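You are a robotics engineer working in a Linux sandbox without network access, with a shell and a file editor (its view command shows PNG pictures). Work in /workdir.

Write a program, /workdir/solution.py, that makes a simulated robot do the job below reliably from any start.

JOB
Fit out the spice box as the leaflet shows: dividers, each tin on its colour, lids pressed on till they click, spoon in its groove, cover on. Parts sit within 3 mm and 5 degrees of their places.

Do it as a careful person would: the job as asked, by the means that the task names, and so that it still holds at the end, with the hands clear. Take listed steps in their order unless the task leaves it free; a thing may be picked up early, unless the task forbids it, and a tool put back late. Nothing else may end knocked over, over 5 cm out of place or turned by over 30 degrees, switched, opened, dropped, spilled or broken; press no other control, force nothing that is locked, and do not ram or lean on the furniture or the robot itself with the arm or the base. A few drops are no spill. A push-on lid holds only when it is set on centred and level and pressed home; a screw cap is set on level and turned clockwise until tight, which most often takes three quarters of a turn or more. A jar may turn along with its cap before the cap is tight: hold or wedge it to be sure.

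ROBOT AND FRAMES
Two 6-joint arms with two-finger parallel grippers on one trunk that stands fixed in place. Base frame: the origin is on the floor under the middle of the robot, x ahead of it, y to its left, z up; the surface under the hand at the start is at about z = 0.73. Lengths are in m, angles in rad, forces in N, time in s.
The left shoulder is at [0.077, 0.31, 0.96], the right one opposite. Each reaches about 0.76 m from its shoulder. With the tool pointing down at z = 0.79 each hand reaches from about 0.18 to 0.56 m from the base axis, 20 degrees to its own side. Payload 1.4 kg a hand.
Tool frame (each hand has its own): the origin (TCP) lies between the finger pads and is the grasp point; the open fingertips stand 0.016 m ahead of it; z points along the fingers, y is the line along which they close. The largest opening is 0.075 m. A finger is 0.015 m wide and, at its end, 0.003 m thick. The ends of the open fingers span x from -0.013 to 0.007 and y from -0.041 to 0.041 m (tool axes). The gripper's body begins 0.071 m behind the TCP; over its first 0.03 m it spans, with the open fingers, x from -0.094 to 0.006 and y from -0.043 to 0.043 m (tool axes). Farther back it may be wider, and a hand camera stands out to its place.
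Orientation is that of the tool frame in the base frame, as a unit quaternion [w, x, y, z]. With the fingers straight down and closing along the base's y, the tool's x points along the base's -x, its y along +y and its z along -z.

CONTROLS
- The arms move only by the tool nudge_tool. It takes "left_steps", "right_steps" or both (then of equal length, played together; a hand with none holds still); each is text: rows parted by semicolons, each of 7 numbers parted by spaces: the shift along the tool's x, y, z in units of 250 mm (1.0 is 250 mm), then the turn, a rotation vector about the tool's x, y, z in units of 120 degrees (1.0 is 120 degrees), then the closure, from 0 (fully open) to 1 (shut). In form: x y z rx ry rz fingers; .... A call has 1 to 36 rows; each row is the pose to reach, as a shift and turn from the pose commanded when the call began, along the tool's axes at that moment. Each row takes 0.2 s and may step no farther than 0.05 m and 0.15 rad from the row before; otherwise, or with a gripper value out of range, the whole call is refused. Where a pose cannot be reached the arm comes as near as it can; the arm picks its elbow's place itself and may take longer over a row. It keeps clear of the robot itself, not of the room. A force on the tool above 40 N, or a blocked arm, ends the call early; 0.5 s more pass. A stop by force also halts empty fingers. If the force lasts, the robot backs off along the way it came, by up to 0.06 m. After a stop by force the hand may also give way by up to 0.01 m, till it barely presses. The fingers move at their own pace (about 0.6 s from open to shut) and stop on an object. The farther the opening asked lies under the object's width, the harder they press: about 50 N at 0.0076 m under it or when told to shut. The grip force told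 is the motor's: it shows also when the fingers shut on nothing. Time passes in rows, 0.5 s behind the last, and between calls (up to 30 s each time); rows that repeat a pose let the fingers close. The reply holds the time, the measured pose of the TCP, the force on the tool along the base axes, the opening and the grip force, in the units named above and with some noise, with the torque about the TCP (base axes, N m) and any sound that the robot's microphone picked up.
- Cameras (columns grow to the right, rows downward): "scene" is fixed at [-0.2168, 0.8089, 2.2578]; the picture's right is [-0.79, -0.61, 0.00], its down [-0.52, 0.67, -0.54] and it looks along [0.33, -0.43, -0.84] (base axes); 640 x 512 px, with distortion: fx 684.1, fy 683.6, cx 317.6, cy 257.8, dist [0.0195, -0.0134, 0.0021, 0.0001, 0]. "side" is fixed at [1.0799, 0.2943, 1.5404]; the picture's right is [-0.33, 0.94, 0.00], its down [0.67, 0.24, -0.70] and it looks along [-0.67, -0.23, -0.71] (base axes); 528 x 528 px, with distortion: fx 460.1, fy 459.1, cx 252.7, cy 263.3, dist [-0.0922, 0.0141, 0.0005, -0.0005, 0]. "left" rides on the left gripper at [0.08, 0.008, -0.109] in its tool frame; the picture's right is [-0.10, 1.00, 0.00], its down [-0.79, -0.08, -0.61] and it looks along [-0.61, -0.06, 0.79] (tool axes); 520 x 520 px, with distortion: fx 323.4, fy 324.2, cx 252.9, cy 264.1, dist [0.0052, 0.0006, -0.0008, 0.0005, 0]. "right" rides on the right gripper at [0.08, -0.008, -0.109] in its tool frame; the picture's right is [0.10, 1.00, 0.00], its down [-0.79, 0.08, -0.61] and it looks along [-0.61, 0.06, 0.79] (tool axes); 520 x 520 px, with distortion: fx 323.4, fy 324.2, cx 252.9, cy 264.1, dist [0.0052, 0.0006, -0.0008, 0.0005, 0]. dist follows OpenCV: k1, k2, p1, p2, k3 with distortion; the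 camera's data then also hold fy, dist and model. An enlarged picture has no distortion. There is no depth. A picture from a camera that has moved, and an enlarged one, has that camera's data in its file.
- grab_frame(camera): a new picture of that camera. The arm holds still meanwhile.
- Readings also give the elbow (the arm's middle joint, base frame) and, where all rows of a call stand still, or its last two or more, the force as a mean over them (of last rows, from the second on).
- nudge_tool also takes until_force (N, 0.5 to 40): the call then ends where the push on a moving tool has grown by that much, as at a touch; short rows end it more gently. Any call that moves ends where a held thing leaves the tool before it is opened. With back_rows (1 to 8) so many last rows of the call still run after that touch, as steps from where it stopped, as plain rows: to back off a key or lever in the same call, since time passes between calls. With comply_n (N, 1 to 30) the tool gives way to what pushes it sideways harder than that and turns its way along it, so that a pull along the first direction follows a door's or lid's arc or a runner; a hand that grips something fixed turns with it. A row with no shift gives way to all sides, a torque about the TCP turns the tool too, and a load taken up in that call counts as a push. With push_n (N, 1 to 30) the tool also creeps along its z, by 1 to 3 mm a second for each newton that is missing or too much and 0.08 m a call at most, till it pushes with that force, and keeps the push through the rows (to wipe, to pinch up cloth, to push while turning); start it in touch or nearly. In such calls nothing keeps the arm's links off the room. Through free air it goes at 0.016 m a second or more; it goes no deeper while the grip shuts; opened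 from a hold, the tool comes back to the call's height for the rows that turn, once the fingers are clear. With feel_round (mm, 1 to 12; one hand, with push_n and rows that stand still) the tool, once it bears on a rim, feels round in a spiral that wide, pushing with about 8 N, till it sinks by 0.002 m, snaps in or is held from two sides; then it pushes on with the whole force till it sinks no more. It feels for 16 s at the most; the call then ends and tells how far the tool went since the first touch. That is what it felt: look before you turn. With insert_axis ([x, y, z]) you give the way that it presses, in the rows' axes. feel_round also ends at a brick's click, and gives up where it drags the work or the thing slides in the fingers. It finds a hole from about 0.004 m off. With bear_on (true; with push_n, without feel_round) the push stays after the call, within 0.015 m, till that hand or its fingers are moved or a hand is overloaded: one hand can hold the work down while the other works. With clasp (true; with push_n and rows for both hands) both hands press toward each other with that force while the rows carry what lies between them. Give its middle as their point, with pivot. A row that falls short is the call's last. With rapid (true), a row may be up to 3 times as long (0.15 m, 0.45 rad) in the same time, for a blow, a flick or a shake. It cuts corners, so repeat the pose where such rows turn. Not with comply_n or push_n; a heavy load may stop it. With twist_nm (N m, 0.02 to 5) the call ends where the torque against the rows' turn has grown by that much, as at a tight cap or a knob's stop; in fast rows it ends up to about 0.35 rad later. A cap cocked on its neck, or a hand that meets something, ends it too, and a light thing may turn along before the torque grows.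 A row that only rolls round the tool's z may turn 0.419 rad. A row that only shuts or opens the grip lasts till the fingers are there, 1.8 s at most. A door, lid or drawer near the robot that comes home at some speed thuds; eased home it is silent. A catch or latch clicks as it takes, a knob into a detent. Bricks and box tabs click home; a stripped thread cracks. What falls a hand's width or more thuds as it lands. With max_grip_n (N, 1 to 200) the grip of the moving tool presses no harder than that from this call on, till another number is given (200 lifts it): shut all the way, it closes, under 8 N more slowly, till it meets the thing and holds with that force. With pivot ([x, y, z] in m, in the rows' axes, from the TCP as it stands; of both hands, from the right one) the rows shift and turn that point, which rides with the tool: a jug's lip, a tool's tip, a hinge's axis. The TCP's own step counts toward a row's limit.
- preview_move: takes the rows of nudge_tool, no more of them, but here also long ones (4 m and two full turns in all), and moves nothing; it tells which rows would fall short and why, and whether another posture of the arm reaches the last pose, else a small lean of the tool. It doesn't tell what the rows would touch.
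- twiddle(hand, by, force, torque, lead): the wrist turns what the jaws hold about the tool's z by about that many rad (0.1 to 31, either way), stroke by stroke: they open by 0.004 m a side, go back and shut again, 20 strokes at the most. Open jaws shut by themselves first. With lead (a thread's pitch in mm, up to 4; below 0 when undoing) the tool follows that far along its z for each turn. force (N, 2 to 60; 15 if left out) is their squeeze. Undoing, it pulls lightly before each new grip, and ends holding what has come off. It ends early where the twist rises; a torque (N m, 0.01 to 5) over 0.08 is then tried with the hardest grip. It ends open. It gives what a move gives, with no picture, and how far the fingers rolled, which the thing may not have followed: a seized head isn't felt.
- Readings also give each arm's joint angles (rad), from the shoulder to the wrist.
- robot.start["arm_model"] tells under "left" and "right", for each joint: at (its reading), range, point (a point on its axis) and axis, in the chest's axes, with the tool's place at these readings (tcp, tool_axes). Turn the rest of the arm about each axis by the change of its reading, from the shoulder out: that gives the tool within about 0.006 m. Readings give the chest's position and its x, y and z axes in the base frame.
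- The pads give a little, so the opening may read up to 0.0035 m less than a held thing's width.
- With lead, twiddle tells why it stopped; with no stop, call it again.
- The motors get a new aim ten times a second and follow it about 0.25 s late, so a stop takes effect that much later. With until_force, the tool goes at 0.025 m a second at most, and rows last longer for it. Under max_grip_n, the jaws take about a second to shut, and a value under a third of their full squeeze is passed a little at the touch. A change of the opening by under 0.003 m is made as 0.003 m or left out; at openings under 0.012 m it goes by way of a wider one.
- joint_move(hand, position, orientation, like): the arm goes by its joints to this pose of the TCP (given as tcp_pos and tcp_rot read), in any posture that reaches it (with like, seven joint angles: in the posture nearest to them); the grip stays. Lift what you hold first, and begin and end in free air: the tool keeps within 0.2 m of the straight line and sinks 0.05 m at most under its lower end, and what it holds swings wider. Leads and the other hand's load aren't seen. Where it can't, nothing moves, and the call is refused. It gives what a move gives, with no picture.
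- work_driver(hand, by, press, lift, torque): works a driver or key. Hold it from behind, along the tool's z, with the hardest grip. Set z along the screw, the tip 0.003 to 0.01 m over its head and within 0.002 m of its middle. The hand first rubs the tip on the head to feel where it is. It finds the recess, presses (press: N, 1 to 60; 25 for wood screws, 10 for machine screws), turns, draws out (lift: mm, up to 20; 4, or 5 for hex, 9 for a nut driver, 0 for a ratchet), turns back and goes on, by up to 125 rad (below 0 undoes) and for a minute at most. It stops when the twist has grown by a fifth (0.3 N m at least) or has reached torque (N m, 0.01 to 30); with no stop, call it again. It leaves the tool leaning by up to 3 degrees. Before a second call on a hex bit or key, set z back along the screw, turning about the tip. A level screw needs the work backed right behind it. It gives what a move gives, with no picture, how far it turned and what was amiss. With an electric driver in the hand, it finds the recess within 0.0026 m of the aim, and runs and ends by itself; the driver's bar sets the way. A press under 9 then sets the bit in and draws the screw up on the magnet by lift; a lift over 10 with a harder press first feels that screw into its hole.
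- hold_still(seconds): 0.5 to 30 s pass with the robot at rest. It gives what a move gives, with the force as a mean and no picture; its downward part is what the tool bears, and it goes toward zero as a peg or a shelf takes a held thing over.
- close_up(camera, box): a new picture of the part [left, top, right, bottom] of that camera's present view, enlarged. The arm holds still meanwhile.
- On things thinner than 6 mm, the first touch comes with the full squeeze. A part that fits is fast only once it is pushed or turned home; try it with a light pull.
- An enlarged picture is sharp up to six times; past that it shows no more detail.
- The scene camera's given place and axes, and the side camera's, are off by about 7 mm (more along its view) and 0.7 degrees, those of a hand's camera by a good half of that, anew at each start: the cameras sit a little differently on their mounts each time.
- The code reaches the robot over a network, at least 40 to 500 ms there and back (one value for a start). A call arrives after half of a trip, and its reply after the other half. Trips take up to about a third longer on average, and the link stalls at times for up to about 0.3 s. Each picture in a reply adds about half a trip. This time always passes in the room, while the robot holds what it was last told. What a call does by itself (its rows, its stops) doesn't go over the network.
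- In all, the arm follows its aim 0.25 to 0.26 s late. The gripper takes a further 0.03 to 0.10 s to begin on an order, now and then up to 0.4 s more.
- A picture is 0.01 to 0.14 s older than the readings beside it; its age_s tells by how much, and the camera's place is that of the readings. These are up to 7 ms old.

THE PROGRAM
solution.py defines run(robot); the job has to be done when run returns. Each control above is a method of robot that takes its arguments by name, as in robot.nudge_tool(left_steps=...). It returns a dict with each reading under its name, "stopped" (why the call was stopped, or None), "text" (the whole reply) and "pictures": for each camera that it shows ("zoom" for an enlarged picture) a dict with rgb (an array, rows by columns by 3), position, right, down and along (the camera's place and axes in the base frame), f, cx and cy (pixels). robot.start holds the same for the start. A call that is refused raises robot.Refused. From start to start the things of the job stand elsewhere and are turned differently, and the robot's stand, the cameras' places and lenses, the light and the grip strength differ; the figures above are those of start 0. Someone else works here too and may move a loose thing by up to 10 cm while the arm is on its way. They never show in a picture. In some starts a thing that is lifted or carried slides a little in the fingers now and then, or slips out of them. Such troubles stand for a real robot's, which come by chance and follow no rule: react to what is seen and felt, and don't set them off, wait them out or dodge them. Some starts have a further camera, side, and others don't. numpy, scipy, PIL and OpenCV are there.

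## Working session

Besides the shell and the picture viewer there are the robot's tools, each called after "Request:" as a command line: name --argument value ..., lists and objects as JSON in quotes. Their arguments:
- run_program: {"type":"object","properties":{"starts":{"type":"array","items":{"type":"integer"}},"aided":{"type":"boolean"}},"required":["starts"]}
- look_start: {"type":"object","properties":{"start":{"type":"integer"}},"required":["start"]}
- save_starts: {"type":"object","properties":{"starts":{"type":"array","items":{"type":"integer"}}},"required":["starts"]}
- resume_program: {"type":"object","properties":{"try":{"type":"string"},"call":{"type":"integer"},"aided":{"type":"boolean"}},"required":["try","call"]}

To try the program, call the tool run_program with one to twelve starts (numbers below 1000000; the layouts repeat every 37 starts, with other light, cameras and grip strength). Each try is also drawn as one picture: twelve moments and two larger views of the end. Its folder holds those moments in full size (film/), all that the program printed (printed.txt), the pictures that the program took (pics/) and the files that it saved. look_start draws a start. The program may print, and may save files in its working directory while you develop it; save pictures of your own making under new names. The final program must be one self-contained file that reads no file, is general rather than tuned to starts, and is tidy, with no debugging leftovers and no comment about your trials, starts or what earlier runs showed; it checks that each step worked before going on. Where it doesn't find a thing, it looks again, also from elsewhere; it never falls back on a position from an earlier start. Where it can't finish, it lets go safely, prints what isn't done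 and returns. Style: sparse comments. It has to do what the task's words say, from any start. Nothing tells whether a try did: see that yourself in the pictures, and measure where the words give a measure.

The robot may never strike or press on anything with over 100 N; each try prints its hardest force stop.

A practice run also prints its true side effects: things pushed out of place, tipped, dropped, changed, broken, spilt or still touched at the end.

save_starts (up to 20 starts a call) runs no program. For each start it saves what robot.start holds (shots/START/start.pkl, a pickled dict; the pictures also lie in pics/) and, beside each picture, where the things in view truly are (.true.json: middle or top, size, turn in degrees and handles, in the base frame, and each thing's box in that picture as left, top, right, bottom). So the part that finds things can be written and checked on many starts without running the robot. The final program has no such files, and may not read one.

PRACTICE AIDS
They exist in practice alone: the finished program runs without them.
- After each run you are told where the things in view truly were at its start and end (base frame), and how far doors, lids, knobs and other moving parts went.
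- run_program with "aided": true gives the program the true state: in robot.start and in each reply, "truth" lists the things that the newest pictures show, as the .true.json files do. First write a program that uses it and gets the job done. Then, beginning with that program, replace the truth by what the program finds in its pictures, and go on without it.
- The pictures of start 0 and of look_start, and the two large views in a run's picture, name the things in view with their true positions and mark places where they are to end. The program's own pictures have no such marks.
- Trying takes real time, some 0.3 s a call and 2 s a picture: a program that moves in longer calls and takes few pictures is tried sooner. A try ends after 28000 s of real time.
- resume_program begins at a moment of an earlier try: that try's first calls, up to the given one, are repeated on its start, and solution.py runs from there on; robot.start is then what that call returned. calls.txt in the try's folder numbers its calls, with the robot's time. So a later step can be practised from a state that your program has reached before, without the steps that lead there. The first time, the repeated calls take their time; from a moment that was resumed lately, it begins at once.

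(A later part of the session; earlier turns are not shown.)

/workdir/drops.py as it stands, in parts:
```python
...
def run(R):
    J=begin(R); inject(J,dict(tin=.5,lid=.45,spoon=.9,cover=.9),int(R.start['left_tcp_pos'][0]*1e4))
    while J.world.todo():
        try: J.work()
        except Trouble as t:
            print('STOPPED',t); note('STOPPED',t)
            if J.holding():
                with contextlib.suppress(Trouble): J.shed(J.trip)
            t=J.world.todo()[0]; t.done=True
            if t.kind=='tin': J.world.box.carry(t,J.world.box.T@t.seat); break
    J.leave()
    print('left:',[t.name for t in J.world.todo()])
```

```bash
cd /workdir; sed -i 's/J=begin(R); inject(J,dict(tin=.5,lid=.45,spoon=.9,cover=.9)/J=begin(R); which(R) in(11,13,23) or inject(J,dict(tin=.3,lid=.45,spoon=.9,cover=.9)/; s/int(R.start\[.left_tcp_pos.\]\[0\]\*1e4))/int(R.start["left_tcp_pos"][0]*1e4)+1)/' drops.py; tail -12 drops.py; cp drops.py solution.py; cat dry.py | head -30; timeout 500 ./py dry.py 0 2>&1 | tail -5
```

```text
def run(R):
    J=begin(R); which(R) in(11,13,23) or inject(J,dict(tin=.3,lid=.45,spoon=.9,cover=.9),int(R.start["left_tcp_pos"][0]*1e4)+1)
    while J.world.todo():
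        try: J.work()
        except Trouble as t:
            print('STOPPED',t); note('STOPPED',t)
            if J.holding():
                with contextlib.suppress(Trouble): J.shed(J.trip)
            t=J.world.todo()[0]; t.done=True
            if t.kind=='tin': J.world.box.carry(t,J.world.box.T@t.seat); break
    J.leave()
    print('left:',[t.name for t in J.world.todo()])
"""dry run of solution.py on a recorded survey, with a perfect arm and perfect fits: finds plain bugs"""
import sys; sys.path.insert(0,'/workdir')
from off import *; import devkit, job, fit, things, runpy, os, time
def make(run):
    A,V,T,B,G=loadcal(run); log=pickle.load(open(run+'/log.pkl','rb')); s=Stub(); s.start=log[0][2]; J=Job(s); W=J.world
    for a in J.arms: a.errors,a.mount=A[a.name].errors,A[a.name].mount
    vs=[v for v in V if v.n==0 or v.opening<.01]+[v for v in V if v.n and v.opening>.07][::2]
    W.box.put(B); W.find_room(vs); P=Plan(vs); J.bare=P.bare()
    for t in [W.cover,W.rack,*sorted(W.tins,key=lambda t:'black' in t.name),*W.lids,W.spoon]: W.locate(t,P)
    J.start0=s.start; J.link.robot=None; return J
def dry(J):
    P=loadpic('/workdir/runs/012_start0/pics/018_left.png')
    class Fake:
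        Refused=KeyboardInterrupt; start=dict(J.link.last); last=dict(J.link.last,stopped=None,text=''); width=0
        def put(s,h,T):
            q=np.zeros(7); q[JOINTS]=[a for a in J.arms if a.name==h][0].chain.joints(T)
            s.last=dict(s.last,**{h+'_tcp_pos':list(T[:3,3]),h+'_tcp_rot':to_quat(T[:3,:3]),h+'_joint angles':list(q)})
        def nudge_tool(s,**k):
            for h in('left','right'):
                if h+'_steps' in k:
                    r=np.array(k[h+'_steps'].split(';')[-1].split(),float); s.put(h,frame(s.last[h+'_tcp_pos'],from_quat(s.last[h+'_tcp_rot']))@twist(r[:6]*ROW))
                    s.last[h+'_opening']=max(.075*(1-r[6]),Fake.width); s.last["heard"]="snap"
            return s.last
        def hold_still(s,**k): return s.last
        def preview_move(s,**k): return {'text':'every row is in reach'}
        def joint_move(s,hand,position,orientation,like): s.put(hand,frame(position,from_quat(orientation))); return s.last
        def grab_frame(s,camera,**k):
            T=frame(s.last[camera+'_tcp_pos'],from_quat(s.last[camera+'_tcp_rot']))@MOUNT[camera]
            p=dict(P,position=T[:3,3],right=T[:3,0],down=T[:3,1],along=T[:3,2]); return {'pictures':{camera:p,'zoom':p}}
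        close_up=grab_frame
0 STOPPED the cover could not be put in its place
left: []
lon:Lf5 sho:Lf20 sho:Lf15 red:Rr5 red:Lf25 yel:Lf20 gre:Lf20 blu:Lf15 bla:Rr5 bla:Lf10 pur:Rr5 pur:Lf10 lid:Rr5 lid:Lf5 lid:Lf15 lid:Rr10 lid:Lf25 lid:Lf30 lid:Rr25 lid:Lf20 lid:Rr40 lid:Lf20 spo:Lf0 spo:Li0 cov:Lf0 cov:Lf0 cov:Lf0 cov:Lf0 cov:Lf0 cov:Lf0 cov:Lf0 cov:Lf0 cov:Lf0 cov:Lf0 cov:Lf0 cov:Lf0 cov:Lf0 cov:Lf0 109s
```

Request:
run_program --starts '[11,13,23,0,3,6,12,14,1]' --aided true

```text
start 11: the program ran to its end; ended at 2865 s after 1163 calls; force stops 3, the hardest at 47 N; side effects: none; picture: runs/046_start11/film.png
truly, at the start (base frame, m): spice box middle [0.548, 0.066, 0.749], turned -88.0 degrees; long divider middle [0.426, 0.273, 0.749], turned -100.0 degrees; short divider middle [0.393, 0.279, 0.749], turned -100.0 degrees; short divider middle [0.359, 0.284, 0.749], turned -100.0 degrees; cardamom tin middle [0.379, -0.163, 0.751], turned -88.0 degrees; ginger tin middle [0.464, -0.117, 0.751], turned 121.0 degrees; cinnamon tin middle [0.452, -0.208, 0.751], turned 39.0 degrees; cloves tin middle [0.445, -0.368, 0.751], turned -91.0 degrees; pepper tin middle [0.366, -0.066, 0.751], turned 1.0 degrees; fennel tin middle [0.54, -0.263, 0.751], turned -162.0 degrees; steel spice spoon middle [0.406, 0.073, 0.744], turned -76.0 degrees; spice box cover middle [0.573, 0.328, 0.768], turned -82.0 degrees; tin lid middle [0.545, -0.08, 0.742], turned -85.0 degrees; tin lid middle [0.785, -0.177, 0.742], turned -77.0 degrees; tin lid middle [0.528, -0.362, 0.742], turned -124.0 degrees; tin lid middle [0.775, -0.274, 0.742], turned 114.0 degrees
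truly, at the end (base frame, m): spice box middle [0.518, 0.082, 0.749], turned -82.0 degrees; long divider middle [0.536, 0.084, 0.753], turned 98.0 degrees; short divider middle [0.54, 0.054, 0.753], turned -172.0 degrees; short divider middle [0.532, 0.114, 0.753], turned -172.0 degrees; cardamom tin middle [0.558, 0.146, 0.761], turned -45.0 degrees; ginger tin middle [0.566, 0.088, 0.761], turned 141.0 degrees; cinnamon tin middle [0.573, 0.029, 0.761], turned 118.0 degrees; pepper tin middle [0.507, 0.08, 0.761], turned 22.0 degrees; fennel tin middle [0.515, 0.02, 0.761], turned -109.0 degrees; spice box cover middle [0.519, 0.081, 0.798], turned -82.0 degrees; tin lid middle [0.498, 0.14, 0.787], turned -46.0 degrees; tin lid middle [0.368, 0.029, 0.742], turned -33.0 degrees; tin lid middle [0.515, 0.02, 0.787], turned -73.0 degrees; tin lid middle [0.566, 0.088, 0.787], turned 170.0 degrees; tin lid middle [0.507, 0.08, 0.787], turned -169.0 degrees; tin lid middle [0.558, 0.146, 0.787], turned -42.0 degrees
S@41 d0@85 d1@124 d2@156 t3@215 t4@243 t5@289 t6@315 t7@346 t8@389 l9@431 l10@483 l11@514 l12@575 l10@589 l13@832 STOPPED the lid of the red tin could not be put in its place
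s15@1103 c16@1161 left: []

start 13: the program ran to its end; ended at 2299 s after 1109 calls; force stops 0; side effects: none; picture: runs/046_start13/film.png
truly, at the start (base frame, m): spice box middle [0.491, 0.13, 0.749], turned 160.0 degrees; long divider middle [0.373, 0.416, 0.749], turned -79.0 degrees; short divider middle [0.34, 0.409, 0.749], turned -79.0 degrees; short divider middle [0.307, 0.402, 0.749], turned -79.0 degrees; cardamom tin middle [0.626, -0.052, 0.751], turned 149.0 degrees; ginger tin middle [0.322, 0.032, 0.751], turned -10.0 degrees; cinnamon tin middle [0.42, -0.123, 0.751], turned 116.0 degrees; cloves tin middle [0.466, -0.28, 0.751], turned 3.0 degrees; pepper tin middle [0.329, -0.061, 0.751], turned -143.0 degrees; fennel tin middle [0.421, -0.036, 0.751], turned -45.0 degrees; steel spice spoon middle [0.322, 0.247, 0.739], turned 110.0 degrees; spice box cover middle [0.527, 0.379, 0.768], turned 0.0 degrees; tin lid middle [0.512, -0.036, 0.742], turned 2.0 degrees; tin lid middle [0.661, -0.288, 0.742], turned -150.0 degrees; tin lid middle [0.479, -0.203, 0.742], turned -96.0 degrees; tin lid middle [0.761, -0.068, 0.742], turned 150.0 degrees
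truly, at the end (base frame, m): spice box middle [0.491, 0.13, 0.749], turned 160.0 degrees; long divider middle [0.485, 0.113, 0.753], turned 160.0 degrees; short divider middle [0.457, 0.123, 0.753], turned -110.0 degrees; short divider middle [0.514, 0.103, 0.753], turned -110.0 degrees; cardamom tin middle [0.532, 0.066, 0.761], turned 160.0 degrees; ginger tin middle [0.476, 0.084, 0.761], turned 106.0 degrees; cinnamon tin middle [0.419, 0.106, 0.761], turned 116.0 degrees; cloves tin middle [0.552, 0.12, 0.761], turned 91.0 degrees; pepper tin middle [0.494, 0.14, 0.761], turned -164.0 degrees; fennel tin middle [0.439, 0.16, 0.761], turned -63.0 degrees; steel spice spoon middle [0.513, 0.186, 0.763], turned 160.0 degrees; spice box cover middle [0.493, 0.131, 0.798], turned 160.0 degrees; tin lid middle [0.494, 0.14, 0.787], turned 13.0 degrees; tin lid middle [0.552, 0.12, 0.787], turned -79.0 degrees; tin lid middle [0.476, 0.084, 0.787], turned -145.0 degrees; tin lid middle [0.532, 0.066, 0.787], turned -85.0 degrees
S@41 d0@77 d1@108 d2@139 t3@177 t4@204 t5@249 t4@269 t6@294 t7@324 t8@364 l9@428 l10@474 l11@506 l12@558 l13@611 l14@800 l12@1082 STOPPED the spoon could not be put in its place
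c16@1107 left: []

start 23: the program ran to its end; ended at 2301 s after 1050 calls; force stops 0; side effects: none; picture: runs/046_start23/film.png
truly, at the start (base frame, m): spice box middle [0.498, 0.08, 0.749], turned 88.0 degrees; long divider middle [0.434, 0.36, 0.749], turned -88.0 degrees; short divider middle [0.4, 0.359, 0.749], turned -88.0 degrees; short divider middle [0.366, 0.357, 0.749], turned -88.0 degrees; cardamom tin middle [0.351, -0.349, 0.751], turned -56.0 degrees; ginger tin middle [0.439, -0.205, 0.751], turned -7.0 degrees; cinnamon tin middle [0.368, -0.236, 0.751], turned 7.0 degrees; cloves tin middle [0.524, -0.265, 0.751], turned 50.0 degrees; pepper tin middle [0.493, -0.341, 0.751], turned 10.0 degrees; fennel tin middle [0.438, -0.083, 0.751], turned -87.0 degrees; steel spice spoon middle [0.362, -0.061, 0.733], turned -84.0 degrees; spice box cover middle [0.565, 0.368, 0.768], turned 89.0 degrees; tin lid middle [0.571, -0.071, 0.742], turned 18.0 degrees; tin lid middle [0.658, 0.043, 0.742], turned 86.0 degrees; tin lid middle [0.791, -0.277, 0.742], turned 33.0 degrees; tin lid middle [0.669, -0.027, 0.742], turned 91.0 degrees
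truly, at the end (base frame, m): spice box middle [0.498, 0.08, 0.749], turned 88.0 degrees; long divider middle [0.48, 0.081, 0.753], turned 88.0 degrees; short divider middle [0.481, 0.111, 0.753], turned 178.0 degrees; short divider middle [0.479, 0.051, 0.753], turned 178.0 degrees; cardamom tin middle [0.449, 0.02, 0.761], turned 3.0 degrees; ginger tin middle [0.452, 0.082, 0.761], turned 23.0 degrees; cinnamon tin middle [0.453, 0.142, 0.761], turned 35.0 degrees; cloves tin middle [0.507, 0.02, 0.761], turned 91.0 degrees; pepper tin middle [0.51, 0.079, 0.761], turned 54.0 degrees; fennel tin middle [0.511, 0.141, 0.761], turned -92.0 degrees; spice box cover middle [0.499, 0.079, 0.798], turned 88.0 degrees; tin lid middle [0.452, 0.082, 0.787], turned 31.0 degrees; tin lid middle [0.658, 0.043, 0.742], turned 86.0 degrees; tin lid middle [0.507, 0.02, 0.787], turned 13.0 degrees; tin lid middle [0.511, 0.141, 0.787], turned -123.0 degrees; tin lid middle [0.449, 0.02, 0.787], turned -167.0 degrees
S@41 d0@72 d1@101 d2@138 t3@176 t4@205 t5@233 t6@260 t7@302 t8@330 l10@373 l9@403 l11@477 l12@540 l13@818 STOPPED the lid of the red tin could not be put in its place
s15@1022 c16@1048 left: []

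start 0: the program ran to its end; ended at 1664 s after 784 calls; force stops 0; side effects: none; picture: runs/046_start0/film.png
truly, at the start (base frame, m): spice box middle [0.515, 0.132, 0.749], turned -97.0 degrees; long divider middle [0.387, 0.411, 0.749], turned -75.0 degrees; short divider middle [0.355, 0.402, 0.749], turned -75.0 degrees; short divider middle [0.322, 0.393, 0.749], turned -75.0 degrees; cardamom tin middle [0.441, -0.033, 0.751], turned -157.0 degrees; ginger tin middle [0.277, -0.081, 0.751], turned -19.0 degrees; cinnamon tin middle [0.477, -0.176, 0.751], turned -102.0 degrees; cloves tin middle [0.352, -0.193, 0.751], turned 137.0 degrees; pepper tin middle [0.421, -0.284, 0.751], turned -115.0 degrees; fennel tin middle [0.362, -0.037, 0.751], turned 23.0 degrees; steel spice spoon middle [0.339, 0.245, 0.733], turned 124.0 degrees; spice box cover middle [0.528, 0.37, 0.768], turned -88.0 degrees; tin lid middle [0.555, -0.028, 0.742], turned 154.0 degrees; tin lid middle [0.39, -0.114, 0.742], turned -167.0 degrees; tin lid middle [0.335, -0.327, 0.742], turned -169.0 degrees; tin lid middle [0.687, -0.237, 0.742], turned -78.0 degrees
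truly, at the end (base frame, m): spice box middle [0.515, 0.132, 0.749], turned -97.0 degrees; long divider middle [0.533, 0.13, 0.753], turned -97.0 degrees; short divider middle [0.529, 0.1, 0.753], turned 173.0 degrees; short divider middle [0.536, 0.16, 0.753], turned 173.0 degrees; cardamom tin middle [0.569, 0.187, 0.761], turned -165.0 degrees; ginger tin middle [0.562, 0.125, 0.761], turned 20.0 degrees; cinnamon tin middle [0.556, 0.066, 0.761], turned -75.0 degrees; cloves tin middle [0.51, 0.194, 0.761], turned 21.0 degrees; pepper tin middle [0.504, 0.135, 0.761], turned -33.0 degrees; fennel tin middle [0.495, 0.074, 0.761], turned 22.0 degrees; steel spice spoon middle [0.455, 0.141, 0.763], turned -98.0 degrees; spice box cover middle [0.514, 0.133, 0.798], turned -97.0 degrees; tin lid middle [0.504, 0.135, 0.787], turned 163.0 degrees; tin lid middle [0.51, 0.194, 0.787], turned -115.0 degrees; tin lid middle [0.562, 0.125, 0.787], turned -101.0 degrees; tin lid middle [0.569, 0.187, 0.787], turned 22.0 degrees
S@41 d0@74 d1@103 d2@134 t3@182 t4@208 t5@242 t6@280 t7@316 t8@367 l9@431 l10@467 l11@513 l10@527 l12@571 l13@620 l11@635 l14@711 s15@759 c16@782 left: []

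start 3: the program ran to its end; ended at 2162 s after 967 calls; force stops 9, the hardest at 50 N; side effects: none; picture: runs/046_start3/film.png
truly, at the start (base frame, m): spice box middle [0.477, 0.09, 0.749], turned -90.0 degrees; long divider middle [0.389, 0.352, 0.749], turned -81.0 degrees; short divider middle [0.356, 0.347, 0.749], turned -81.0 degrees; short divider middle [0.322, 0.342, 0.749], turned -81.0 degrees; cardamom tin middle [0.448, -0.384, 0.751], turned -5.0 degrees; ginger tin middle [0.326, -0.01, 0.751], turned -125.0 degrees; cinnamon tin middle [0.435, -0.19, 0.751], turned 177.0 degrees; cloves tin middle [0.312, -0.254, 0.751], turned -123.0 degrees; pepper tin middle [0.381, -0.107, 0.751], turned -37.0 degrees; fennel tin middle [0.463, -0.259, 0.751], turned 92.0 degrees; steel spice spoon middle [0.486, -0.057, 0.733], turned 163.0 degrees; spice box cover middle [0.551, 0.431, 0.768], turned -178.0 degrees; tin lid middle [0.338, -0.38, 0.742], turned -9.0 degrees; tin lid middle [0.54, -0.2, 0.742], turned -116.0 degrees; tin lid middle [0.532, -0.352, 0.742], turned -12.0 degrees; tin lid middle [0.599, -0.091, 0.742], turned -86.0 degrees
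truly, at the end (base frame, m): spice box middle [0.477, 0.09, 0.749], turned -90.0 degrees; long divider middle [0.495, 0.09, 0.753], turned 90.0 degrees; short divider middle [0.495, 0.06, 0.753], turned 180.0 degrees; short divider middle [0.495, 0.12, 0.753], turned 180.0 degrees; cardamom tin middle [0.525, 0.15, 0.761], turned 130.0 degrees; ginger tin middle [0.523, 0.09, 0.761], turned -110.0 degrees; cinnamon tin middle [0.524, 0.03, 0.761], turned -153.0 degrees; cloves tin middle [0.465, 0.15, 0.761], turned -90.0 degrees; pepper tin middle [0.464, 0.09, 0.761], turned 26.0 degrees; fennel tin middle [0.464, 0.03, 0.761], turned 128.0 degrees; spice box cover middle [0.476, 0.091, 0.798], turned 90.0 degrees; tin lid middle [0.464, 0.03, 0.787], turned 51.0 degrees; tin lid middle [0.523, 0.09, 0.787], turned 75.0 degrees; tin lid middle [0.499, -0.076, 0.742], turned 176.0 degrees; tin lid middle [0.525, 0.15, 0.787], turned -120.0 degrees; divider rack middle [0.356, 0.347, 0.737], turned -82.0 degrees
S@41 d0@77 d1@114 d2@143 t3@170 t4@197 t5@234 t4@250 t6@283 t7@314 t8@351 l9@405 l10@434 STOPPED the lid of the red tin could not be put in its place
l12@694 l13@822 l14@885 s15@936 c16@965 left: []

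start 6: the program ran to its end; ended at 2896 s after 1135 calls; force stops 0; side effects: none; picture: runs/046_start6/film.png
truly, at the start (base frame, m): spice box middle [0.473, 0.098, 0.749], turned -102.0 degrees; long divider middle [0.333, 0.312, 0.749], turned -97.0 degrees; short divider middle [0.299, 0.315, 0.749], turned -97.0 degrees; short divider middle [0.266, 0.319, 0.749], turned -97.0 degrees; cardamom tin middle [0.362, -0.156, 0.751], turned -65.0 degrees; ginger tin middle [0.275, -0.072, 0.751], turned 45.0 degrees; cinnamon tin middle [0.275, -0.234, 0.751], turned -77.0 degrees; cloves tin middle [0.354, -0.376, 0.751], turned 160.0 degrees; pepper tin middle [0.267, -0.352, 0.751], turned 65.0 degrees; fennel tin middle [0.369, -0.067, 0.751], turned -11.0 degrees; steel spice spoon middle [0.276, 0.129, 0.74], turned -103.0 degrees; spice box cover middle [0.482, 0.386, 0.768], turned 83.0 degrees; tin lid middle [0.45, -0.085, 0.742], turned -90.0 degrees; tin lid middle [0.566, -0.153, 0.742], turned -91.0 degrees; tin lid middle [0.355, -0.277, 0.742], turned 117.0 degrees; tin lid middle [0.533, -0.069, 0.742], turned -52.0 degrees
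truly, at the end (base frame, m): spice box middle [0.473, 0.098, 0.749], turned -102.0 degrees; long divider middle [0.491, 0.094, 0.753], turned -102.0 degrees; short divider middle [0.485, 0.064, 0.753], turned 168.0 degrees; short divider middle [0.497, 0.123, 0.753], turned 168.0 degrees; cardamom tin middle [0.534, 0.146, 0.761], turned -25.0 degrees; ginger tin middle [0.521, 0.083, 0.761], turned 94.0 degrees; cinnamon tin middle [0.508, 0.03, 0.761], turned -121.0 degrees; cloves tin middle [0.473, 0.157, 0.761], turned -151.0 degrees; pepper tin middle [0.461, 0.101, 0.761], turned 152.0 degrees; fennel tin middle [0.449, 0.041, 0.761], turned -23.0 degrees; steel spice spoon middle [0.509, 0.121, 0.77], turned -11.0 degrees; spice box cover middle [0.454, 0.176, 0.798], turned -45.0 degrees; tin lid middle [0.473, 0.157, 0.787], turned -59.0 degrees; tin lid middle [0.521, 0.083, 0.787], turned 84.0 degrees; tin lid middle [0.449, 0.041, 0.787], turned 158.0 degrees; tin lid middle [0.357, 0.103, 0.743], turned -156.0 degrees
S@41 d0@75 d1@109 d2@143 t3@174 t4@215 t5@279 t6@304 t7@373 t6@399 t8@435 l9@481 l10@529 l11@565 STOPPED the lid of the green tin could not be put in its place
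l10@892 l13@911 l14@1014 l13@1045 STOPPED the spoon could not be put in its place
  return _methods._mean(a, axis=axis, dtype=dtype,
  ret = um.true_divide(
                       ~~~~~~~~~~~^^^^^^^^^^^
  File "/workdir/src/hunt.py", line 79, in scores
    possible &= P[..., 2].min(1) > TABLE - 0.008
                ~~~~~~~~~~~~~^^^
    return umr_minimum(a, axis, None, out, keepdims, initial, where)
ValueError: zero-size array to reduction operation minimum which has no identity

start 12: the program ran to its end; ended at 1799 s after 884 calls; force stops 0; side effects: none; picture: runs/046_start12/film.png
truly, at the start (base frame, m): spice box middle [0.423, 0.184, 0.749], turned -173.0 degrees; long divider middle [0.32, 0.418, 0.749], turned -99.0 degrees; short divider middle [0.286, 0.423, 0.749], turned -99.0 degrees; short divider middle [0.252, 0.428, 0.749], turned -99.0 degrees; cardamom tin middle [0.29, -0.125, 0.751], turned -85.0 degrees; ginger tin middle [0.312, 0.032, 0.751], turned 149.0 degrees; cinnamon tin middle [0.213, -0.226, 0.751], turned 172.0 degrees; cloves tin middle [0.309, -0.205, 0.751], turned 27.0 degrees; pepper tin middle [0.477, -0.04, 0.751], turned -110.0 degrees; fennel tin middle [0.363, -0.343, 0.751], turned 114.0 degrees; steel spice spoon middle [0.204, 0.093, 0.733], turned -72.0 degrees; spice box cover middle [0.482, 0.477, 0.768], turned -8.0 degrees; tin lid middle [0.312, -0.053, 0.742], turned -88.0 degrees; tin lid middle [0.43, -0.122, 0.742], turned -102.0 degrees; tin lid middle [0.471, -0.237, 0.742], turned 115.0 degrees; tin lid middle [0.563, -0.142, 0.742], turned -73.0 degrees
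truly, at the end (base frame, m): spice box middle [0.423, 0.184, 0.749], turned -173.0 degrees; long divider middle [0.425, 0.166, 0.753], turned -172.0 degrees; short divider middle [0.395, 0.162, 0.753], turned 97.0 degrees; short divider middle [0.455, 0.17, 0.753], turned 97.0 degrees; cardamom tin middle [0.49, 0.143, 0.761], turned -79.0 degrees; ginger tin middle [0.428, 0.136, 0.761], turned 146.0 degrees; cinnamon tin middle [0.37, 0.129, 0.761], turned -44.0 degrees; cloves tin middle [0.481, 0.203, 0.761], turned 146.0 degrees; pepper tin middle [0.421, 0.195, 0.761], turned -101.0 degrees; fennel tin middle [0.362, 0.188, 0.761], turned 166.0 degrees; steel spice spoon middle [0.416, 0.244, 0.763], turned -172.0 degrees; spice box cover middle [0.457, 0.359, 0.786], turned -4.0 degrees; tin lid middle [0.49, 0.143, 0.787], turned -16.0 degrees; tin lid middle [0.37, 0.129, 0.787], turned -65.0 degrees; tin lid middle [0.421, 0.195, 0.787], turned 163.0 degrees; tin lid middle [0.428, 0.136, 0.787], turned -4.0 degrees
  return _methods._mean(a, axis=axis, dtype=dtype,
  ret = um.true_divide(
                       ~~~~~~~~~~~^^^^^^^^^^^
  File "/workdir/src/hunt.py", line 79, in scores
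    possible &= P[..., 2].min(1) > TABLE - 0.008
                ~~~~~~~~~~~~~^^^
    return umr_minimum(a, axis, None, out, keepdims, initial, where)
ValueError: zero-size array to reduction operation minimum which has no identity

start 14: the program ran to its end; ended at 807 s after 338 calls; force stops 0; side effects: none; picture: runs/046_start14/film.png
truly, at the start (base frame, m): spice box middle [0.51, 0.151, 0.749], turned -96.0 degrees; long divider middle [0.404, 0.414, 0.749], turned -111.0 degrees; short divider middle [0.372, 0.426, 0.749], turned -111.0 degrees; short divider middle [0.341, 0.438, 0.749], turned -111.0 degrees; cardamom tin middle [0.607, -0.191, 0.751], turned -129.0 degrees; ginger tin middle [0.355, -0.009, 0.751], turned 64.0 degrees; cinnamon tin middle [0.444, -0.348, 0.751], turned 75.0 degrees; cloves tin middle [0.317, -0.229, 0.751], turned 75.0 degrees; pepper tin middle [0.296, -0.098, 0.751], turned -87.0 degrees; fennel tin middle [0.409, -0.103, 0.751], turned -109.0 degrees; steel spice spoon middle [0.323, 0.211, 0.733], turned -112.0 degrees; spice box cover middle [0.637, 0.468, 0.768], turned 87.0 degrees; tin lid middle [0.466, -0.011, 0.742], turned -107.0 degrees; tin lid middle [0.483, -0.11, 0.742], turned -95.0 degrees; tin lid middle [0.451, -0.268, 0.742], turned 93.0 degrees; tin lid middle [0.553, -0.031, 0.742], turned 108.0 degrees
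truly, at the end (base frame, m): spice box middle [0.51, 0.151, 0.749], turned -96.0 degrees; long divider middle [0.528, 0.149, 0.753], turned -96.0 degrees; short divider middle [0.525, 0.119, 0.753], turned 174.0 degrees; short divider middle [0.531, 0.179, 0.753], turned 174.0 degrees; cardamom tin middle [0.5, 0.151, 0.763], turned -93.0 degrees; ginger tin middle [0.558, 0.146, 0.761], turned -176.0 degrees; cinnamon tin middle [0.55, 0.087, 0.761], turned -153.0 degrees; cloves tin middle [0.317, -0.229, 0.751], turned 75.0 degrees; pepper tin middle [0.296, -0.098, 0.751], turned -87.0 degrees; fennel tin middle [0.409, -0.103, 0.751], turned -109.0 degrees; steel spice spoon middle [0.323, 0.211, 0.733], turned -112.0 degrees; spice box cover middle [0.637, 0.468, 0.768], turned 87.0 degrees; tin lid middle [0.466, -0.011, 0.742], turned -107.0 degrees; tin lid middle [0.483, -0.11, 0.742], turned -95.0 degrees; tin lid middle [0.451, -0.268, 0.742], turned 93.0 degrees; tin lid middle [0.553, -0.031, 0.742], turned 108.0 degrees
S@41 d0@74 d1@101 d2@153 t3@207 t4@263 STOPPED the green tin could not be put in its place
left: ['blue tin', 'black tin', 'purple tin', 'lid', 'lid', 'lid', 'lid', 'lid', 'lid', 'spoon', 'cover']

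start 1: the program ran to its end; ended at 2573 s after 1093 calls; force stops 0; side effects: none; picture: runs/046_start1/film.png
truly, at the start (base frame, m): spice box middle [0.448, 0.074, 0.749], turned -177.0 degrees; long divider middle [0.336, 0.344, 0.749], turned -87.0 degrees; short divider middle [0.302, 0.342, 0.749], turned -87.0 degrees; short divider middle [0.268, 0.34, 0.749], turned -87.0 degrees; cardamom tin middle [0.376, -0.207, 0.751], turned -11.0 degrees; ginger tin middle [0.472, -0.19, 0.751], turned 28.0 degrees; cinnamon tin middle [0.281, -0.232, 0.751], turned -40.0 degrees; cloves tin middle [0.364, -0.342, 0.751], turned -94.0 degrees; pepper tin middle [0.29, -0.15, 0.751], turned -70.0 degrees; fennel tin middle [0.368, -0.069, 0.751], turned -44.0 degrees; steel spice spoon middle [0.293, 0.036, 0.744], turned -90.0 degrees; spice box cover middle [0.465, 0.409, 0.768], turned -92.0 degrees; tin lid middle [0.462, -0.07, 0.742], turned -87.0 degrees; tin lid middle [0.266, -0.371, 0.742], turned -5.0 degrees; tin lid middle [0.457, -0.362, 0.742], turned -34.0 degrees; tin lid middle [0.534, -0.099, 0.742], turned -85.0 degrees
truly, at the end (base frame, m): spice box middle [0.448, 0.074, 0.749], turned -177.0 degrees; long divider middle [0.449, 0.056, 0.753], turned -177.0 degrees; short divider middle [0.419, 0.054, 0.753], turned 93.0 degrees; short divider middle [0.478, 0.058, 0.753], turned 93.0 degrees; cardamom tin middle [0.51, 0.029, 0.761], turned 23.0 degrees; ginger tin middle [0.45, 0.022, 0.761], turned 4.0 degrees; cinnamon tin middle [0.39, 0.026, 0.761], turned -50.0 degrees; cloves tin middle [0.502, 0.093, 0.761], turned 37.0 degrees; pepper tin middle [0.447, 0.087, 0.761], turned -86.0 degrees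; fennel tin middle [0.387, 0.083, 0.761], turned -41.0 degrees; steel spice spoon middle [0.376, 0.169, 0.733], turned 2.0 degrees; spice box cover middle [0.419, 0.139, 0.799], turned -150.0 degrees; tin lid middle [0.502, 0.093, 0.787], turned -83.0 degrees; tin lid middle [0.366, -0.246, 0.743], turned 45.0 degrees; tin lid middle [0.39, 0.026, 0.787], turned 120.0 degrees; tin lid middle [0.392, -0.065, 0.743], turned 144.0 degrees
S@41 d0@71 d1@102 d2@132 t3@159 t4@191 t5@214 t6@240 t7@267 t8@338 STOPPED the lid of the blue tin could not be put in its place
l10@603 l11@647 STOPPED the lid of the green tin could not be put in its place
l13@879 l14@911 STOPPED the spoon could not be put in its place
  return _methods._mean(a, axis=axis, dtype=dtype,
  ret = um.true_divide(
                       ~~~~~~~~~~~^^^^^^^^^^^
  File "/workdir/src/hunt.py", line 79, in scores
    possible &= P[..., 2].min(1) > TABLE - 0.008
                ~~~~~~~~~~~~~^^^
    return umr_minimum(a, axis, None, out, keepdims, initial, where)
ValueError: zero-size array to reduction operation minimum which has no identity
```

```bash
cd /workdir; for s in 11 13 23; do echo == $s; grep -E "cost|TROUBLE|SHORT|find|DROP|STOPPED" runs/046_start$s/notes.txt | sed -n '/^lid/,$p' | cut -c1-130 | uniq | awk 'NR<=70'; done
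```

```text
== 11
lid of the black tin right relay cost 0.23 lean 20 bend 0.93 1.53 t 903.8 call 389
lid of the blue tin right final cost 1.51 lean 30 bend 1.50 0.93 t 949.9 call 401
lid of the purple tin right relay cost 0.30 lean 20 bend 0.78 1.78 t 1018.5 call 431
lid of the purple tin left final cost 0.29 lean 10 bend 1.19 1.02 t 1054.9 call 444
lid of the black tin left final cost 0.45 lean 5 bend 1.09 0.99 t 1138.2 call 483
lid of the green tin right relay cost 2.46 lean 45 bend 0.77 2.08 t 1206.5 call 514
lid of the green tin left final cost 0.72 lean 20 bend 1.78 0.95 t 1247.8 call 527
lid of the purple tin left inside cost 0.44 lean 10 bend 1.03 1.03 t 1347.4 call 575
spoon left relay cost 0.46 lean 25 bend 1.56 1.02 t 1370.5 call 589
spoon right rake cost 6.94 lean 40 bend 2.16 0.00 t 1416.5 call 604
SHORT t: 1444.8
TROUBLE stopped in row 22 (right hand): the force on the tool passed its limit at 44 N (the readings are from after the stop); the
spoon right relay cost 0.86 lean 5 bend 0.94 0.97 t 1451.2 call 614
spoon right rake cost 6.94 lean 40 bend 2.18 0.00 t 1495.0 call 631
TROUBLE the fingers do not get to the spoon c 641
spoon right rake cost 7.94 lean 40 bend 2.17 0.00 t 1526.4 call 642
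TROUBLE the fingers do not get to the spoon c 652
spoon right relay cost 0.24 lean 0 bend 1.13 1.44 t 1557.1 call 653
spoon right rake cost 7.16 lean 40 bend 1.24 0.00 t 1603.5 call 670
 draw lid of the yellow tin right cost 3.45 r 0.721 [ -56.3 -106.7    0. ]
 find lid of the yellow tin 0 2 0.90 0.63 False c 703
spoon right rake cost 3.93 lean 40 bend 1.24 0.00 t 1692.5 call 703
TROUBLE the spoon is not where it was c 715
 find spoon 0 2 0.90 0.86 True c 720
spoon right rake cost 5.15 lean 40 bend 1.23 0.00 t 1747.1 call 720
 draw lid of the yellow tin right cost -1.24 r 0.671 [-109.4  -50.8    0. ]
 find lid of the yellow tin 0 2 0.90 0.82 False c 758
lid of the yellow tin right relay cost 1.60 lean 30 bend 0.71 1.32 t 1845.2 call 758
lid of the yellow tin left final cost 1.04 lean 25 bend 1.52 0.92 t 1887.9 call 769
lid of the yellow tin left inside cost 1.34 lean 25 bend 0.91 0.91 t 1980.2 call 814
spoon right rake cost 10.53 lean 46 bend 2.23 0.00 t 2010.1 call 832
SHORT t: 2037.5
TROUBLE stopped in row 21 (right hand): the force on the tool passed its limit at 43 N (the readings are from after the stop); the
spoon right relay cost 0.61 lean 5 bend 1.36 1.35 t 2043.9 call 842
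spoon right rake cost 10.17 lean 46 bend 2.32 0.00 t 2086.6 call 857
SHORT t: 2108.9
TROUBLE stopped in row 21 (right hand): the force on the tool passed its limit at 47 N (the readings are from after the stop); the
spoon right rake cost 11.35 lean 46 bend 2.31 0.00 t 2115.2 call 866
TROUBLE the fingers do not get to the spoon c 875
spoon right relay cost 0.05 lean 5 bend 1.32 1.36 t 2144.6 call 876
spoon right rake cost 10.18 lean 46 bend 2.21 0.00 t 2187.2 call 891
SHORT t: 2199.9
SHORT t: 2201.8
TROUBLE the fingers do not get to the spoon c 903
spoon right rake cost 11.47 lean 46 bend 2.23 0.00 t 2220.3 call 905
TROUBLE the fingers do not get to the spoon c 918
SHORT t: 2251.1
spoon right relay cost 0.13 lean 0 bend 1.25 1.45 t 2252.2 call 920
SHORT t: 2259.4
TROUBLE the right arm does not get to its place c 922
SHORT t: 2262.2
spoon right rake cost 12.03 lean 46 bend 2.23 0.00 t 2263.3 call 924
SHORT t: 2271.8
SHORT t: 2274.9
SHORT t: 2276.7
SHORT t: 2278.8
SHORT t: 2280.7
SHORT t: 2281.8
SHORT t: 2282.9
TROUBLE stopped in row 1 (right hand): the arm was blocked (hand on the robot's body); the commanded pose is now the measured one 
spoon right relay cost 0.66 lean 5 bend 1.47 1.49 t 2286.1 call 938
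spoon right rake cost 10.40 lean 46 bend 1.29 0.00 t 2333.9 call 955
 draw lid of the red tin right cost 2.93 r 0.739 [ -58.6 -105.4    0. ]
 find lid of the red tin 0 2 0.87 0.62 False c 987
spoon right rake cost 3.90 lean 40 bend 1.36 0.00 t 2419.4 call 987
TROUBLE the spoon is not where it was c 1003
 find spoon 0 2 0.92 0.86 False c 1008
spoon right rake cost 3.90 lean 40 bend 1.42 0.00 t 2476.0 call 1008
 draw lid of the red tin right cost -1.19 r 0.672 [-104.8   59.8    0. ]
 find lid of the red tin 0 2 0.93 0.87 False c 1040
== 13
lid of the black tin left final cost 0.90 lean 25 bend 0.85 1.52 t 750.4 call 364
lid of the red tin right final cost 1.26 lean 25 bend 2.05 0.82 t 817.6 call 394
lid of the yellow tin right relay cost 0.06 lean 10 bend 1.16 1.31 t 885.4 call 428
lid of the yellow tin left final cost 0.25 lean 0 bend 1.36 1.09 t 917.5 call 439
lid of the black tin left inside cost 0.38 lean 10 bend 1.08 1.08 t 985.5 call 474
lid of the blue tin right relay cost 0.55 lean 30 bend 0.89 1.58 t 1033.0 call 506
lid of the blue tin left final cost 0.09 lean 0 bend 1.63 1.21 t 1068.6 call 518
lid of the purple tin right relay cost 1.41 lean 35 bend 0.61 1.90 t 1142.5 call 558
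lid of the purple tin left final cost 0.70 lean 20 bend 1.83 0.97 t 1176.4 call 569
spoon left relay cost 0.11 lean 0 bend 2.14 1.42 t 1253.0 call 611
spoon right rake cost 12.95 lean 46 bend 2.24 0.00 t 1297.5 call 627
 draw lid of the green tin right cost 6.36 r 0.744 [  -0.6 -123.2    0. ]
 find lid of the green tin 0 2 0.87 0.62 False c 663
spoon right rake cost 6.27 lean 40 bend 2.14 0.00 t 1387.2 call 663
 draw lid of the green tin right cost 1.39 r 0.711 [ -58.7 -105.4    0. ]
 find lid of the green tin 0 2 0.89 0.63 False c 697
spoon right rake cost 3.14 lean 40 bend 2.13 0.00 t 1473.0 call 697
TROUBLE the fingers do not get to the spoon c 708
spoon right rake cost 4.41 lean 40 bend 2.11 0.00 t 1509.8 call 709
 draw lid of the green tin right cost -1.77 r 0.653 [-100.8  -66.2    0. ]
 find lid of the green tin 0 2 0.90 0.84 False c 743
lid of the green tin right relay cost 0.56 lean 30 bend 0.87 1.80 t 1591.1 call 743
lid of the green tin left final cost 0.73 lean 20 bend 1.83 0.95 t 1627.4 call 754
spoon left final cost 0.42 lean 10 bend 1.15 1.14 t 1709.3 call 800
spoon left inside cost 0.54 lean 10 bend 1.15 1.15 t 1764.9 call 829
TROUBLE the spoon is not where it was c 835
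 find spoon 0 2 0.00 0.79 True c 841
spoon left inside cost 1.69 lean 10 bend 1.04 1.04 t 1791.7 call 841
spoon left inside cost 1.26 lean 15 bend 1.15 1.15 t 1823.3 call 858
spoon left inside cost 0.92 lean 15 bend 1.14 1.14 t 1857.4 call 883
TROUBLE the spoon is not where it was c 889
 find spoon 0 2 0.00 0.78 True c 895
spoon left inside cost 1.62 lean 15 bend 1.04 1.04 t 1884.6 call 895
spoon left inside cost 1.63 lean 20 bend 1.49 1.49 t 1928.3 call 921
TROUBLE the spoon is not where it was c 927
 find spoon 0 2 0.00 0.88 True c 933
spoon left inside cost 1.97 lean 15 bend 1.04 1.04 t 1956.6 call 933
spoon left inside cost 1.99 lean 15 bend 1.02 1.02 t 2005.3 call 962
TROUBLE the spoon is not where it was c 968
 find spoon 0 2 0.00 0.82 True c 974
spoon left inside cost 3.00 lean 5 bend 1.02 1.02 t 2033.0 call 974
spoon left inside cost 2.35 lean 10 bend 1.04 1.04 t 2071.1 call 995
TROUBLE the spoon is not where it was c 1002
 find spoon 0 2 0.00 0.80 True c 1008
spoon left inside cost 3.44 lean 0 bend 0.93 0.93 t 2099.1 call 1008
spoon left inside cost 2.86 lean 5 bend 1.01 1.01 t 2131.3 call 1025
TROUBLE the spoon is not where it was c 1033
 find spoon 0 2 0.00 0.75 True c 1039
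spoon left inside cost 3.73 lean 25 bend 1.43 1.43 t 2160.1 call 1039
lid of the blue tin left inside cost 0.18 lean 0 bend 1.20 1.20 t 2202.9 call 1064
STOPPED the spoon could not be put in its place
cover left final cost 0.30 lean 0 bend 0.89 1.07 t 2230.4 call 1082
== 23
lid of the yellow tin right final cost 1.24 lean 25 bend 0.78 0.87 t 591.5 call 330
lid of the green tin right final cost 0.67 lean 20 bend 0.98 1.03 t 663.0 call 373
TROUBLE the lid of the red tin is out of reach c 403
lid of the blue tin right relay cost 3.63 lean 50 bend 0.68 1.59 t 711.0 call 403
lid of the blue tin left final cost 0.30 lean 0 bend 1.70 1.06 t 758.5 call 417
lid of the blue tin left inside cost 0.49 lean 15 bend 1.14 1.14 t 823.9 call 456
lid of the black tin right relay cost 1.90 lean 40 bend 0.64 1.43 t 851.1 call 477
lid of the black tin left final cost 0.43 lean 5 bend 1.55 0.95 t 889.2 call 493
TROUBLE the lid of the black tin is not where it was c 496
 find lid of the black tin 0 2 0.46 0.87 True c 501
lid of the black tin left final cost 0.65 lean 5 bend 1.89 0.95 t 907.3 call 501
 find spoon 0 2 0.91 0.85 False c 545
spoon right relay cost 0.17 lean 0 bend 1.44 1.41 t 988.0 call 545
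spoon right rake cost 9.17 lean 40 bend 1.31 0.00 t 1027.8 call 562
TROUBLE the spoon is not where it was c 578
 find spoon 0 2 0.91 0.92 False c 583
spoon right rake cost 9.81 lean 40 bend 1.32 0.00 t 1076.7 call 583
TROUBLE the spoon is not where it was c 597
 find spoon 0 2 0.92 0.87 False c 602
spoon right rake cost 9.53 lean 40 bend 1.34 0.00 t 1120.0 call 602
TROUBLE the spoon is not where it was c 618
 find spoon 0 2 0.91 0.88 False c 623
spoon right rake cost 10.19 lean 40 bend 1.31 0.00 t 1166.8 call 623
TROUBLE the spoon is not where it was c 635
 find spoon 0 2 0.90 0.89 False c 640
spoon right relay cost 0.13 lean 5 bend 1.40 1.23 t 1209.3 call 640
spoon right rake cost 9.02 lean 40 bend 2.18 0.00 t 1247.2 call 656
TROUBLE the spoon is not where it was c 665
 find spoon 0 2 0.95 0.87 False c 670
spoon right rake cost 9.02 lean 40 bend 1.91 0.00 t 1284.5 call 670
 draw lid of the purple tin right cost 5.29 r 0.731 [-29.3 -92.5   0. ]
 find lid of the purple tin 0 2 0.90 0.63 False c 705
spoon right rake cost 5.17 lean 40 bend 2.03 0.00 t 1359.1 call 705
 draw lid of the purple tin right cost 0.24 r 0.701 [-80.9  89.5   0. ]
 find lid of the purple tin 0 2 0.89 0.83 False c 742
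spoon right rake cost 2.22 lean 40 bend 2.06 0.00 t 1442.2 call 742
TROUBLE the fingers do not get to the spoon c 753
spoon right rake cost 3.39 lean 40 bend 2.05 0.00 t 1474.4 call 754
 draw lid of the purple tin right cost -2.73 r 0.621 [-104.9   59.5    0. ]
 find lid of the purple tin 0 2 0.95 0.88 False c 788
lid of the purple tin right final cost 1.22 lean 25 bend 1.09 0.83 t 1543.2 call 788
 find lid of the red tin 0 2 0.87 0.74 False c 823
TROUBLE the lid of the red tin is out of reach c 823
 find lid of the red tin 0 2 0.86 0.74 False c 827
 find spoon 0 2 0.90 0.79 False c 832
TROUBLE the lid of the red tin is out of reach c 832
 find lid of the red tin 0 2 0.88 0.75 False c 837
 find spoon 0 2 0.91 0.88 False c 842
TROUBLE the lid of the red tin is out of reach c 842
 find lid of the red tin 0 2 0.89 0.74 False c 847
 find spoon 0 2 0.90 0.85 False c 852
TROUBLE the lid of the red tin is out of reach c 852
 find lid of the red tin 0 2 0.90 0.75 False c 857
 find spoon 0 2 0.83 0.84 False c 862
TROUBLE the lid of the red tin is out of reach c 862
 find lid of the red tin 0 2 0.89 0.74 False c 867
 find spoon 0 2 0.89 0.86 False c 872
TROUBLE the lid of the red tin is out of reach c 872
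 find lid of the red tin 0 2 0.86 0.75 False c 877
 find spoon 0 2 0.91 0.79 False c 882
TROUBLE the lid of the red tin is out of reach c 882
 find lid of the red tin 0 2 0.89 0.77 False c 887
 find spoon 0 2 0.88 0.79 False c 892
TROUBLE the lid of the red tin is out of reach c 892
 find lid of the red tin 0 2 0.87 0.76 False c 897
 find spoon 0 2 0.89 0.85 False c 902
TROUBLE the lid of the red tin is out of reach c 902
 find lid of the red tin 0 2 0.88 0.74 False c 907
 find spoon 0 2 0.89 0.84 False c 914
TROUBLE the lid of the red tin is out of reach c 914
```

```bash
cd /workdir; sed -n '/^spoon left final/,$p' runs/046_start13/notes.txt | sed 's/|[^|]*| F/F/' | cut -c1-170 | head -70
```

```text
spoon left final cost 0.42 lean 10 bend 1.15 1.14 t 1709.3 call 800
 one 1.00/126 2.2 0.2 1.9 0.9 0.9 0.6
 seen 0.88/334 2.0 0.3 1.7 1.6 0.8 0.5 z 1.7 c 807
 seen 0.78/98 -1.2 0.0 -0.2 -0.0 0.0 0.1 z 1.5 c 809
 down 1.0 [-1.5, -0.2, 2.9]
 trim 0 -1.0 -0.3 -1.0 0.1
 grip 0.0051 54.0
  obs -1.7 0.8 60.4 0.0 0.0 -0.7 | 0.70/108 -1.5 -0.2 1.8 -0.6 0.7 0.1 F 1.6 c 816
  obs 0.2 0.9 26.4 -0.0 -0.0 -0.3 | 0.68/105 -1.2 -0.2 1.8 -0.7 0.6 0.1 F 0.4 c 819
  obs -0.2 -1.2 12.1 -0.0 -0.0 -0.1 | 0.64/95 -1.5 -0.2 1.5 -0.6 0.6 0.1 F 0.4 c 822
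  obs 0.9 -1.0 2.5 0.0 0.1 -0.0 | 0.62/58 -1.1 -0.1 2.8 -0.6 1.0 0.1 F 1.2 c 825
  rests 1.5 -1.1 3.0 0.8 -0.3 -0.0 | 0.76/132 | 0.77/529 -0.0 -0.1 0.2 0.0 0.0 -0.0 0.84/298 -0.1 0.4 1.4 -0.0 0.1 -0.1 c 829
   self/others 0.79/88:0.0,-0.9 0.81/131:-0.6,0.7 0.89/164:0.6,-2.1 0.66/126:-1.7,0.9 0.66/128:1.1,0.8 0.73/92:0.8,1.1
spoon left inside cost 0.54 lean 10 bend 1.15 1.15 t 1764.9 call 829
 seen 0.83/104 1.0 0.1 1.3 0.0 0.0 0.0 z 34.3 c 831
 seen 0.83/104 0.0 -0.8 -0.5 -0.0 0.0 0.1 z 33.7 c 833
 down 0.4 [-1.3, 1.2, 1.5]
 trim 0 0.2 1.0 -0.4 0.3
 grip 0.0 41.4
TROUBLE the spoon is not where it was c 835
   guess 0.70 0.56 gap 3 [516.8 190.3  30.8] tilt 8 0.84/106 0.89/112
   guess 0.70 0.57 gap 3 [516.7 190.1  30.7] tilt 4 0.87/110 0.88/111
   guess 1.01 0.78 gap 3 [516.7 190.4  30.9] tilt 9 0.75/95 0.91/115
   guess 0.98 0.79 gap 3 [516.9 189.9  30.8] tilt 4 0.87/110 0.87/110
   guess 0.90 0.00 gap 29 [633.9 370.4  83. ] tilt 10 0.14/3 0.18/15
   guess 0.89 0.00 gap 22 [638.4 375.9  85. ] tilt 19 0.21/4 0.19/14
   guess 0.89 0.00 gap 28 [635.9 370.9  87.2] tilt 23 0.25/5 0.22/17
   guess 0.87 0.00 gap 38 [624.4 359.6  90. ] tilt 11 0.32/10 0.15/14
 find spoon 0 2 0.00 0.79 True c 841
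spoon left inside cost 1.69 lean 10 bend 1.04 1.04 t 1791.7 call 841
 seen 0.86/108 1.2 -0.2 2.7 3.0 -1.2 -0.0 z 33.5 c 843
 seen 0.90/113 -0.6 0.8 -1.3 1.7 0.5 -0.1 z 32.1 c 845
 down 2.4 [-0.1, -0.2, 1.4]
 trim 1 -0.3 -0.6 0.3 0.0
 grip 0.0059 53.8
  obs 1.2 -2.3 2.3 0.0 -0.2 0.3 | 0.76/87 0.9 -0.3 1.2 -0.4 0.5 0.1 F 2.9 c 850
  obs 0.5 -1.2 3.0 0.0 -0.1 0.2 | 0.77/89 1.0 -0.4 1.4 -0.4 0.5 0.2 F 1.1 c 854
  rests 0.6 -1.1 2.9 0.9 -0.4 0.4 | 0.80/142 | 0.76/516 -0.1 0.1 0.1 -0.0 0.0 -0.0 0.78/279 -0.3 -0.2 1.3 -0.0 -0.0 0.1 c 858
   self/others 0.70/64:0.0,-1.1 0.79/111:-0.6,0.8 0.90/165:0.6,-2.1 0.65/98:-1.8,0.7 0.58/111:1.0,0.8 0.77/116:0.7,0.9
spoon left inside cost 1.26 lean 15 bend 1.15 1.15 t 1823.3 call 858
 seen 0.87/109 1.4 -1.0 2.5 -0.0 0.1 0.2 z 35.5 c 860
 seen 0.78/98 0.2 1.1 -2.0 -0.0 0.0 -0.1 z 33.5 c 862
 down 1.8 [-0.8, 0.5, 3.2]
 trim 2 1.2 -0.1 1.5 0.2
 grip 0.0055 54.2
  obs 3.1 -1.0 2.8 0.0 -0.9 0.9 | 0.73/83 -1.5 -0.3 1.3 -0.4 1.0 0.3 F 1.8 c 867
  obs 1.8 -0.9 2.2 0.0 -0.6 0.4 | 0.67/75 -1.6 -0.5 1.1 -0.5 0.8 0.3 F 3.6 c 871
  obs -0.9 -1.7 2.2 0.0 -0.6 0.1 | 0.74/81 -1.6 -0.5 1.4 -0.4 0.3 0.3 F 6.1 c 875
  obs -0.9 -0.4 2.0 0.0 -1.0 0.1 | 0.70/74 -1.4 -0.4 1.3 -0.1 -0.8 0.4 F 2.9 c 879
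  rests -0.7 -0.2 3.8 0.3 -0.6 -0.2 | 0.80/140 | 0.76/516 -0.1 -0.0 -0.1 -0.0 -0.0 0.0 0.79/261 -0.7 -0.6 1.1 0.0 -0.1 0.2 c 883
   self/others 0.74/68:-0.0,-1.1 0.74/105:-0.6,0.7 0.90/165:0.6,-2.3 0.66/99:-1.7,1.2 0.60/116:0.7,1.0 0.78/114:0.9,0.8
spoon left inside cost 0.92 lean 15 bend 1.14 1.14 t 1857.4 call 883
 seen 0.92/111 0.4 -0.6 0.6 -0.0 0.0 0.1 z 34.4 c 885
 seen 0.74/93 0.4 0.1 -0.8 0.0 0.0 0.0 z 33.7 c 887
 down 0.9 [0.4, 0.1, 2.7]
 trim 0 -0.9 0.9 -0.9 -0.1
 grip 0.0 36.4
TROUBLE the spoon is not where it was c 889
   guess 0.70 0.56 gap 4 [519.  187.5  29.7] tilt 7 0.86/108 0.86/108
   guess 0.70 0.35 gap -2 [514.1 186.4  19.1] tilt 15 0.79/80 0.24/19
   guess 1.01 0.78 gap 5 [519.1 187.5  29.7] tilt 7 0.79/100 0.87/110
   guess 0.92 0.35 gap 5 [518.6 189.5  46.8] tilt 32 0.73/92 0.10/12
   guess 0.87 0.00 gap 33 [635.4 361.   91.8] tilt 16 0.17/4 0.29/20
   guess 0.87 0.00 gap 26 [638.8 365.3  94.4] tilt 28 0.18/4 0.32/20
   guess 0.86 0.00 gap 37 [630.  356.6  89.2] tilt 10 0.27/8 0.26/21
   guess 0.86 0.00 gap 25 [638.3 368.2  77.5] tilt 4 0.14/3 0.26/24
 find spoon 0 2 0.00 0.78 True c 895
spoon left inside cost 1.62 lean 15 bend 1.04 1.04 t 1884.6 call 895
 seen 0.88/94 3.2 -1.0 6.5 4.7 -2.7 -0.0 z 36.1 c 897
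 seen 0.82/93 -1.9 0.3 -3.5 2.2 1.7 0.6 z 32.6 c 899
```

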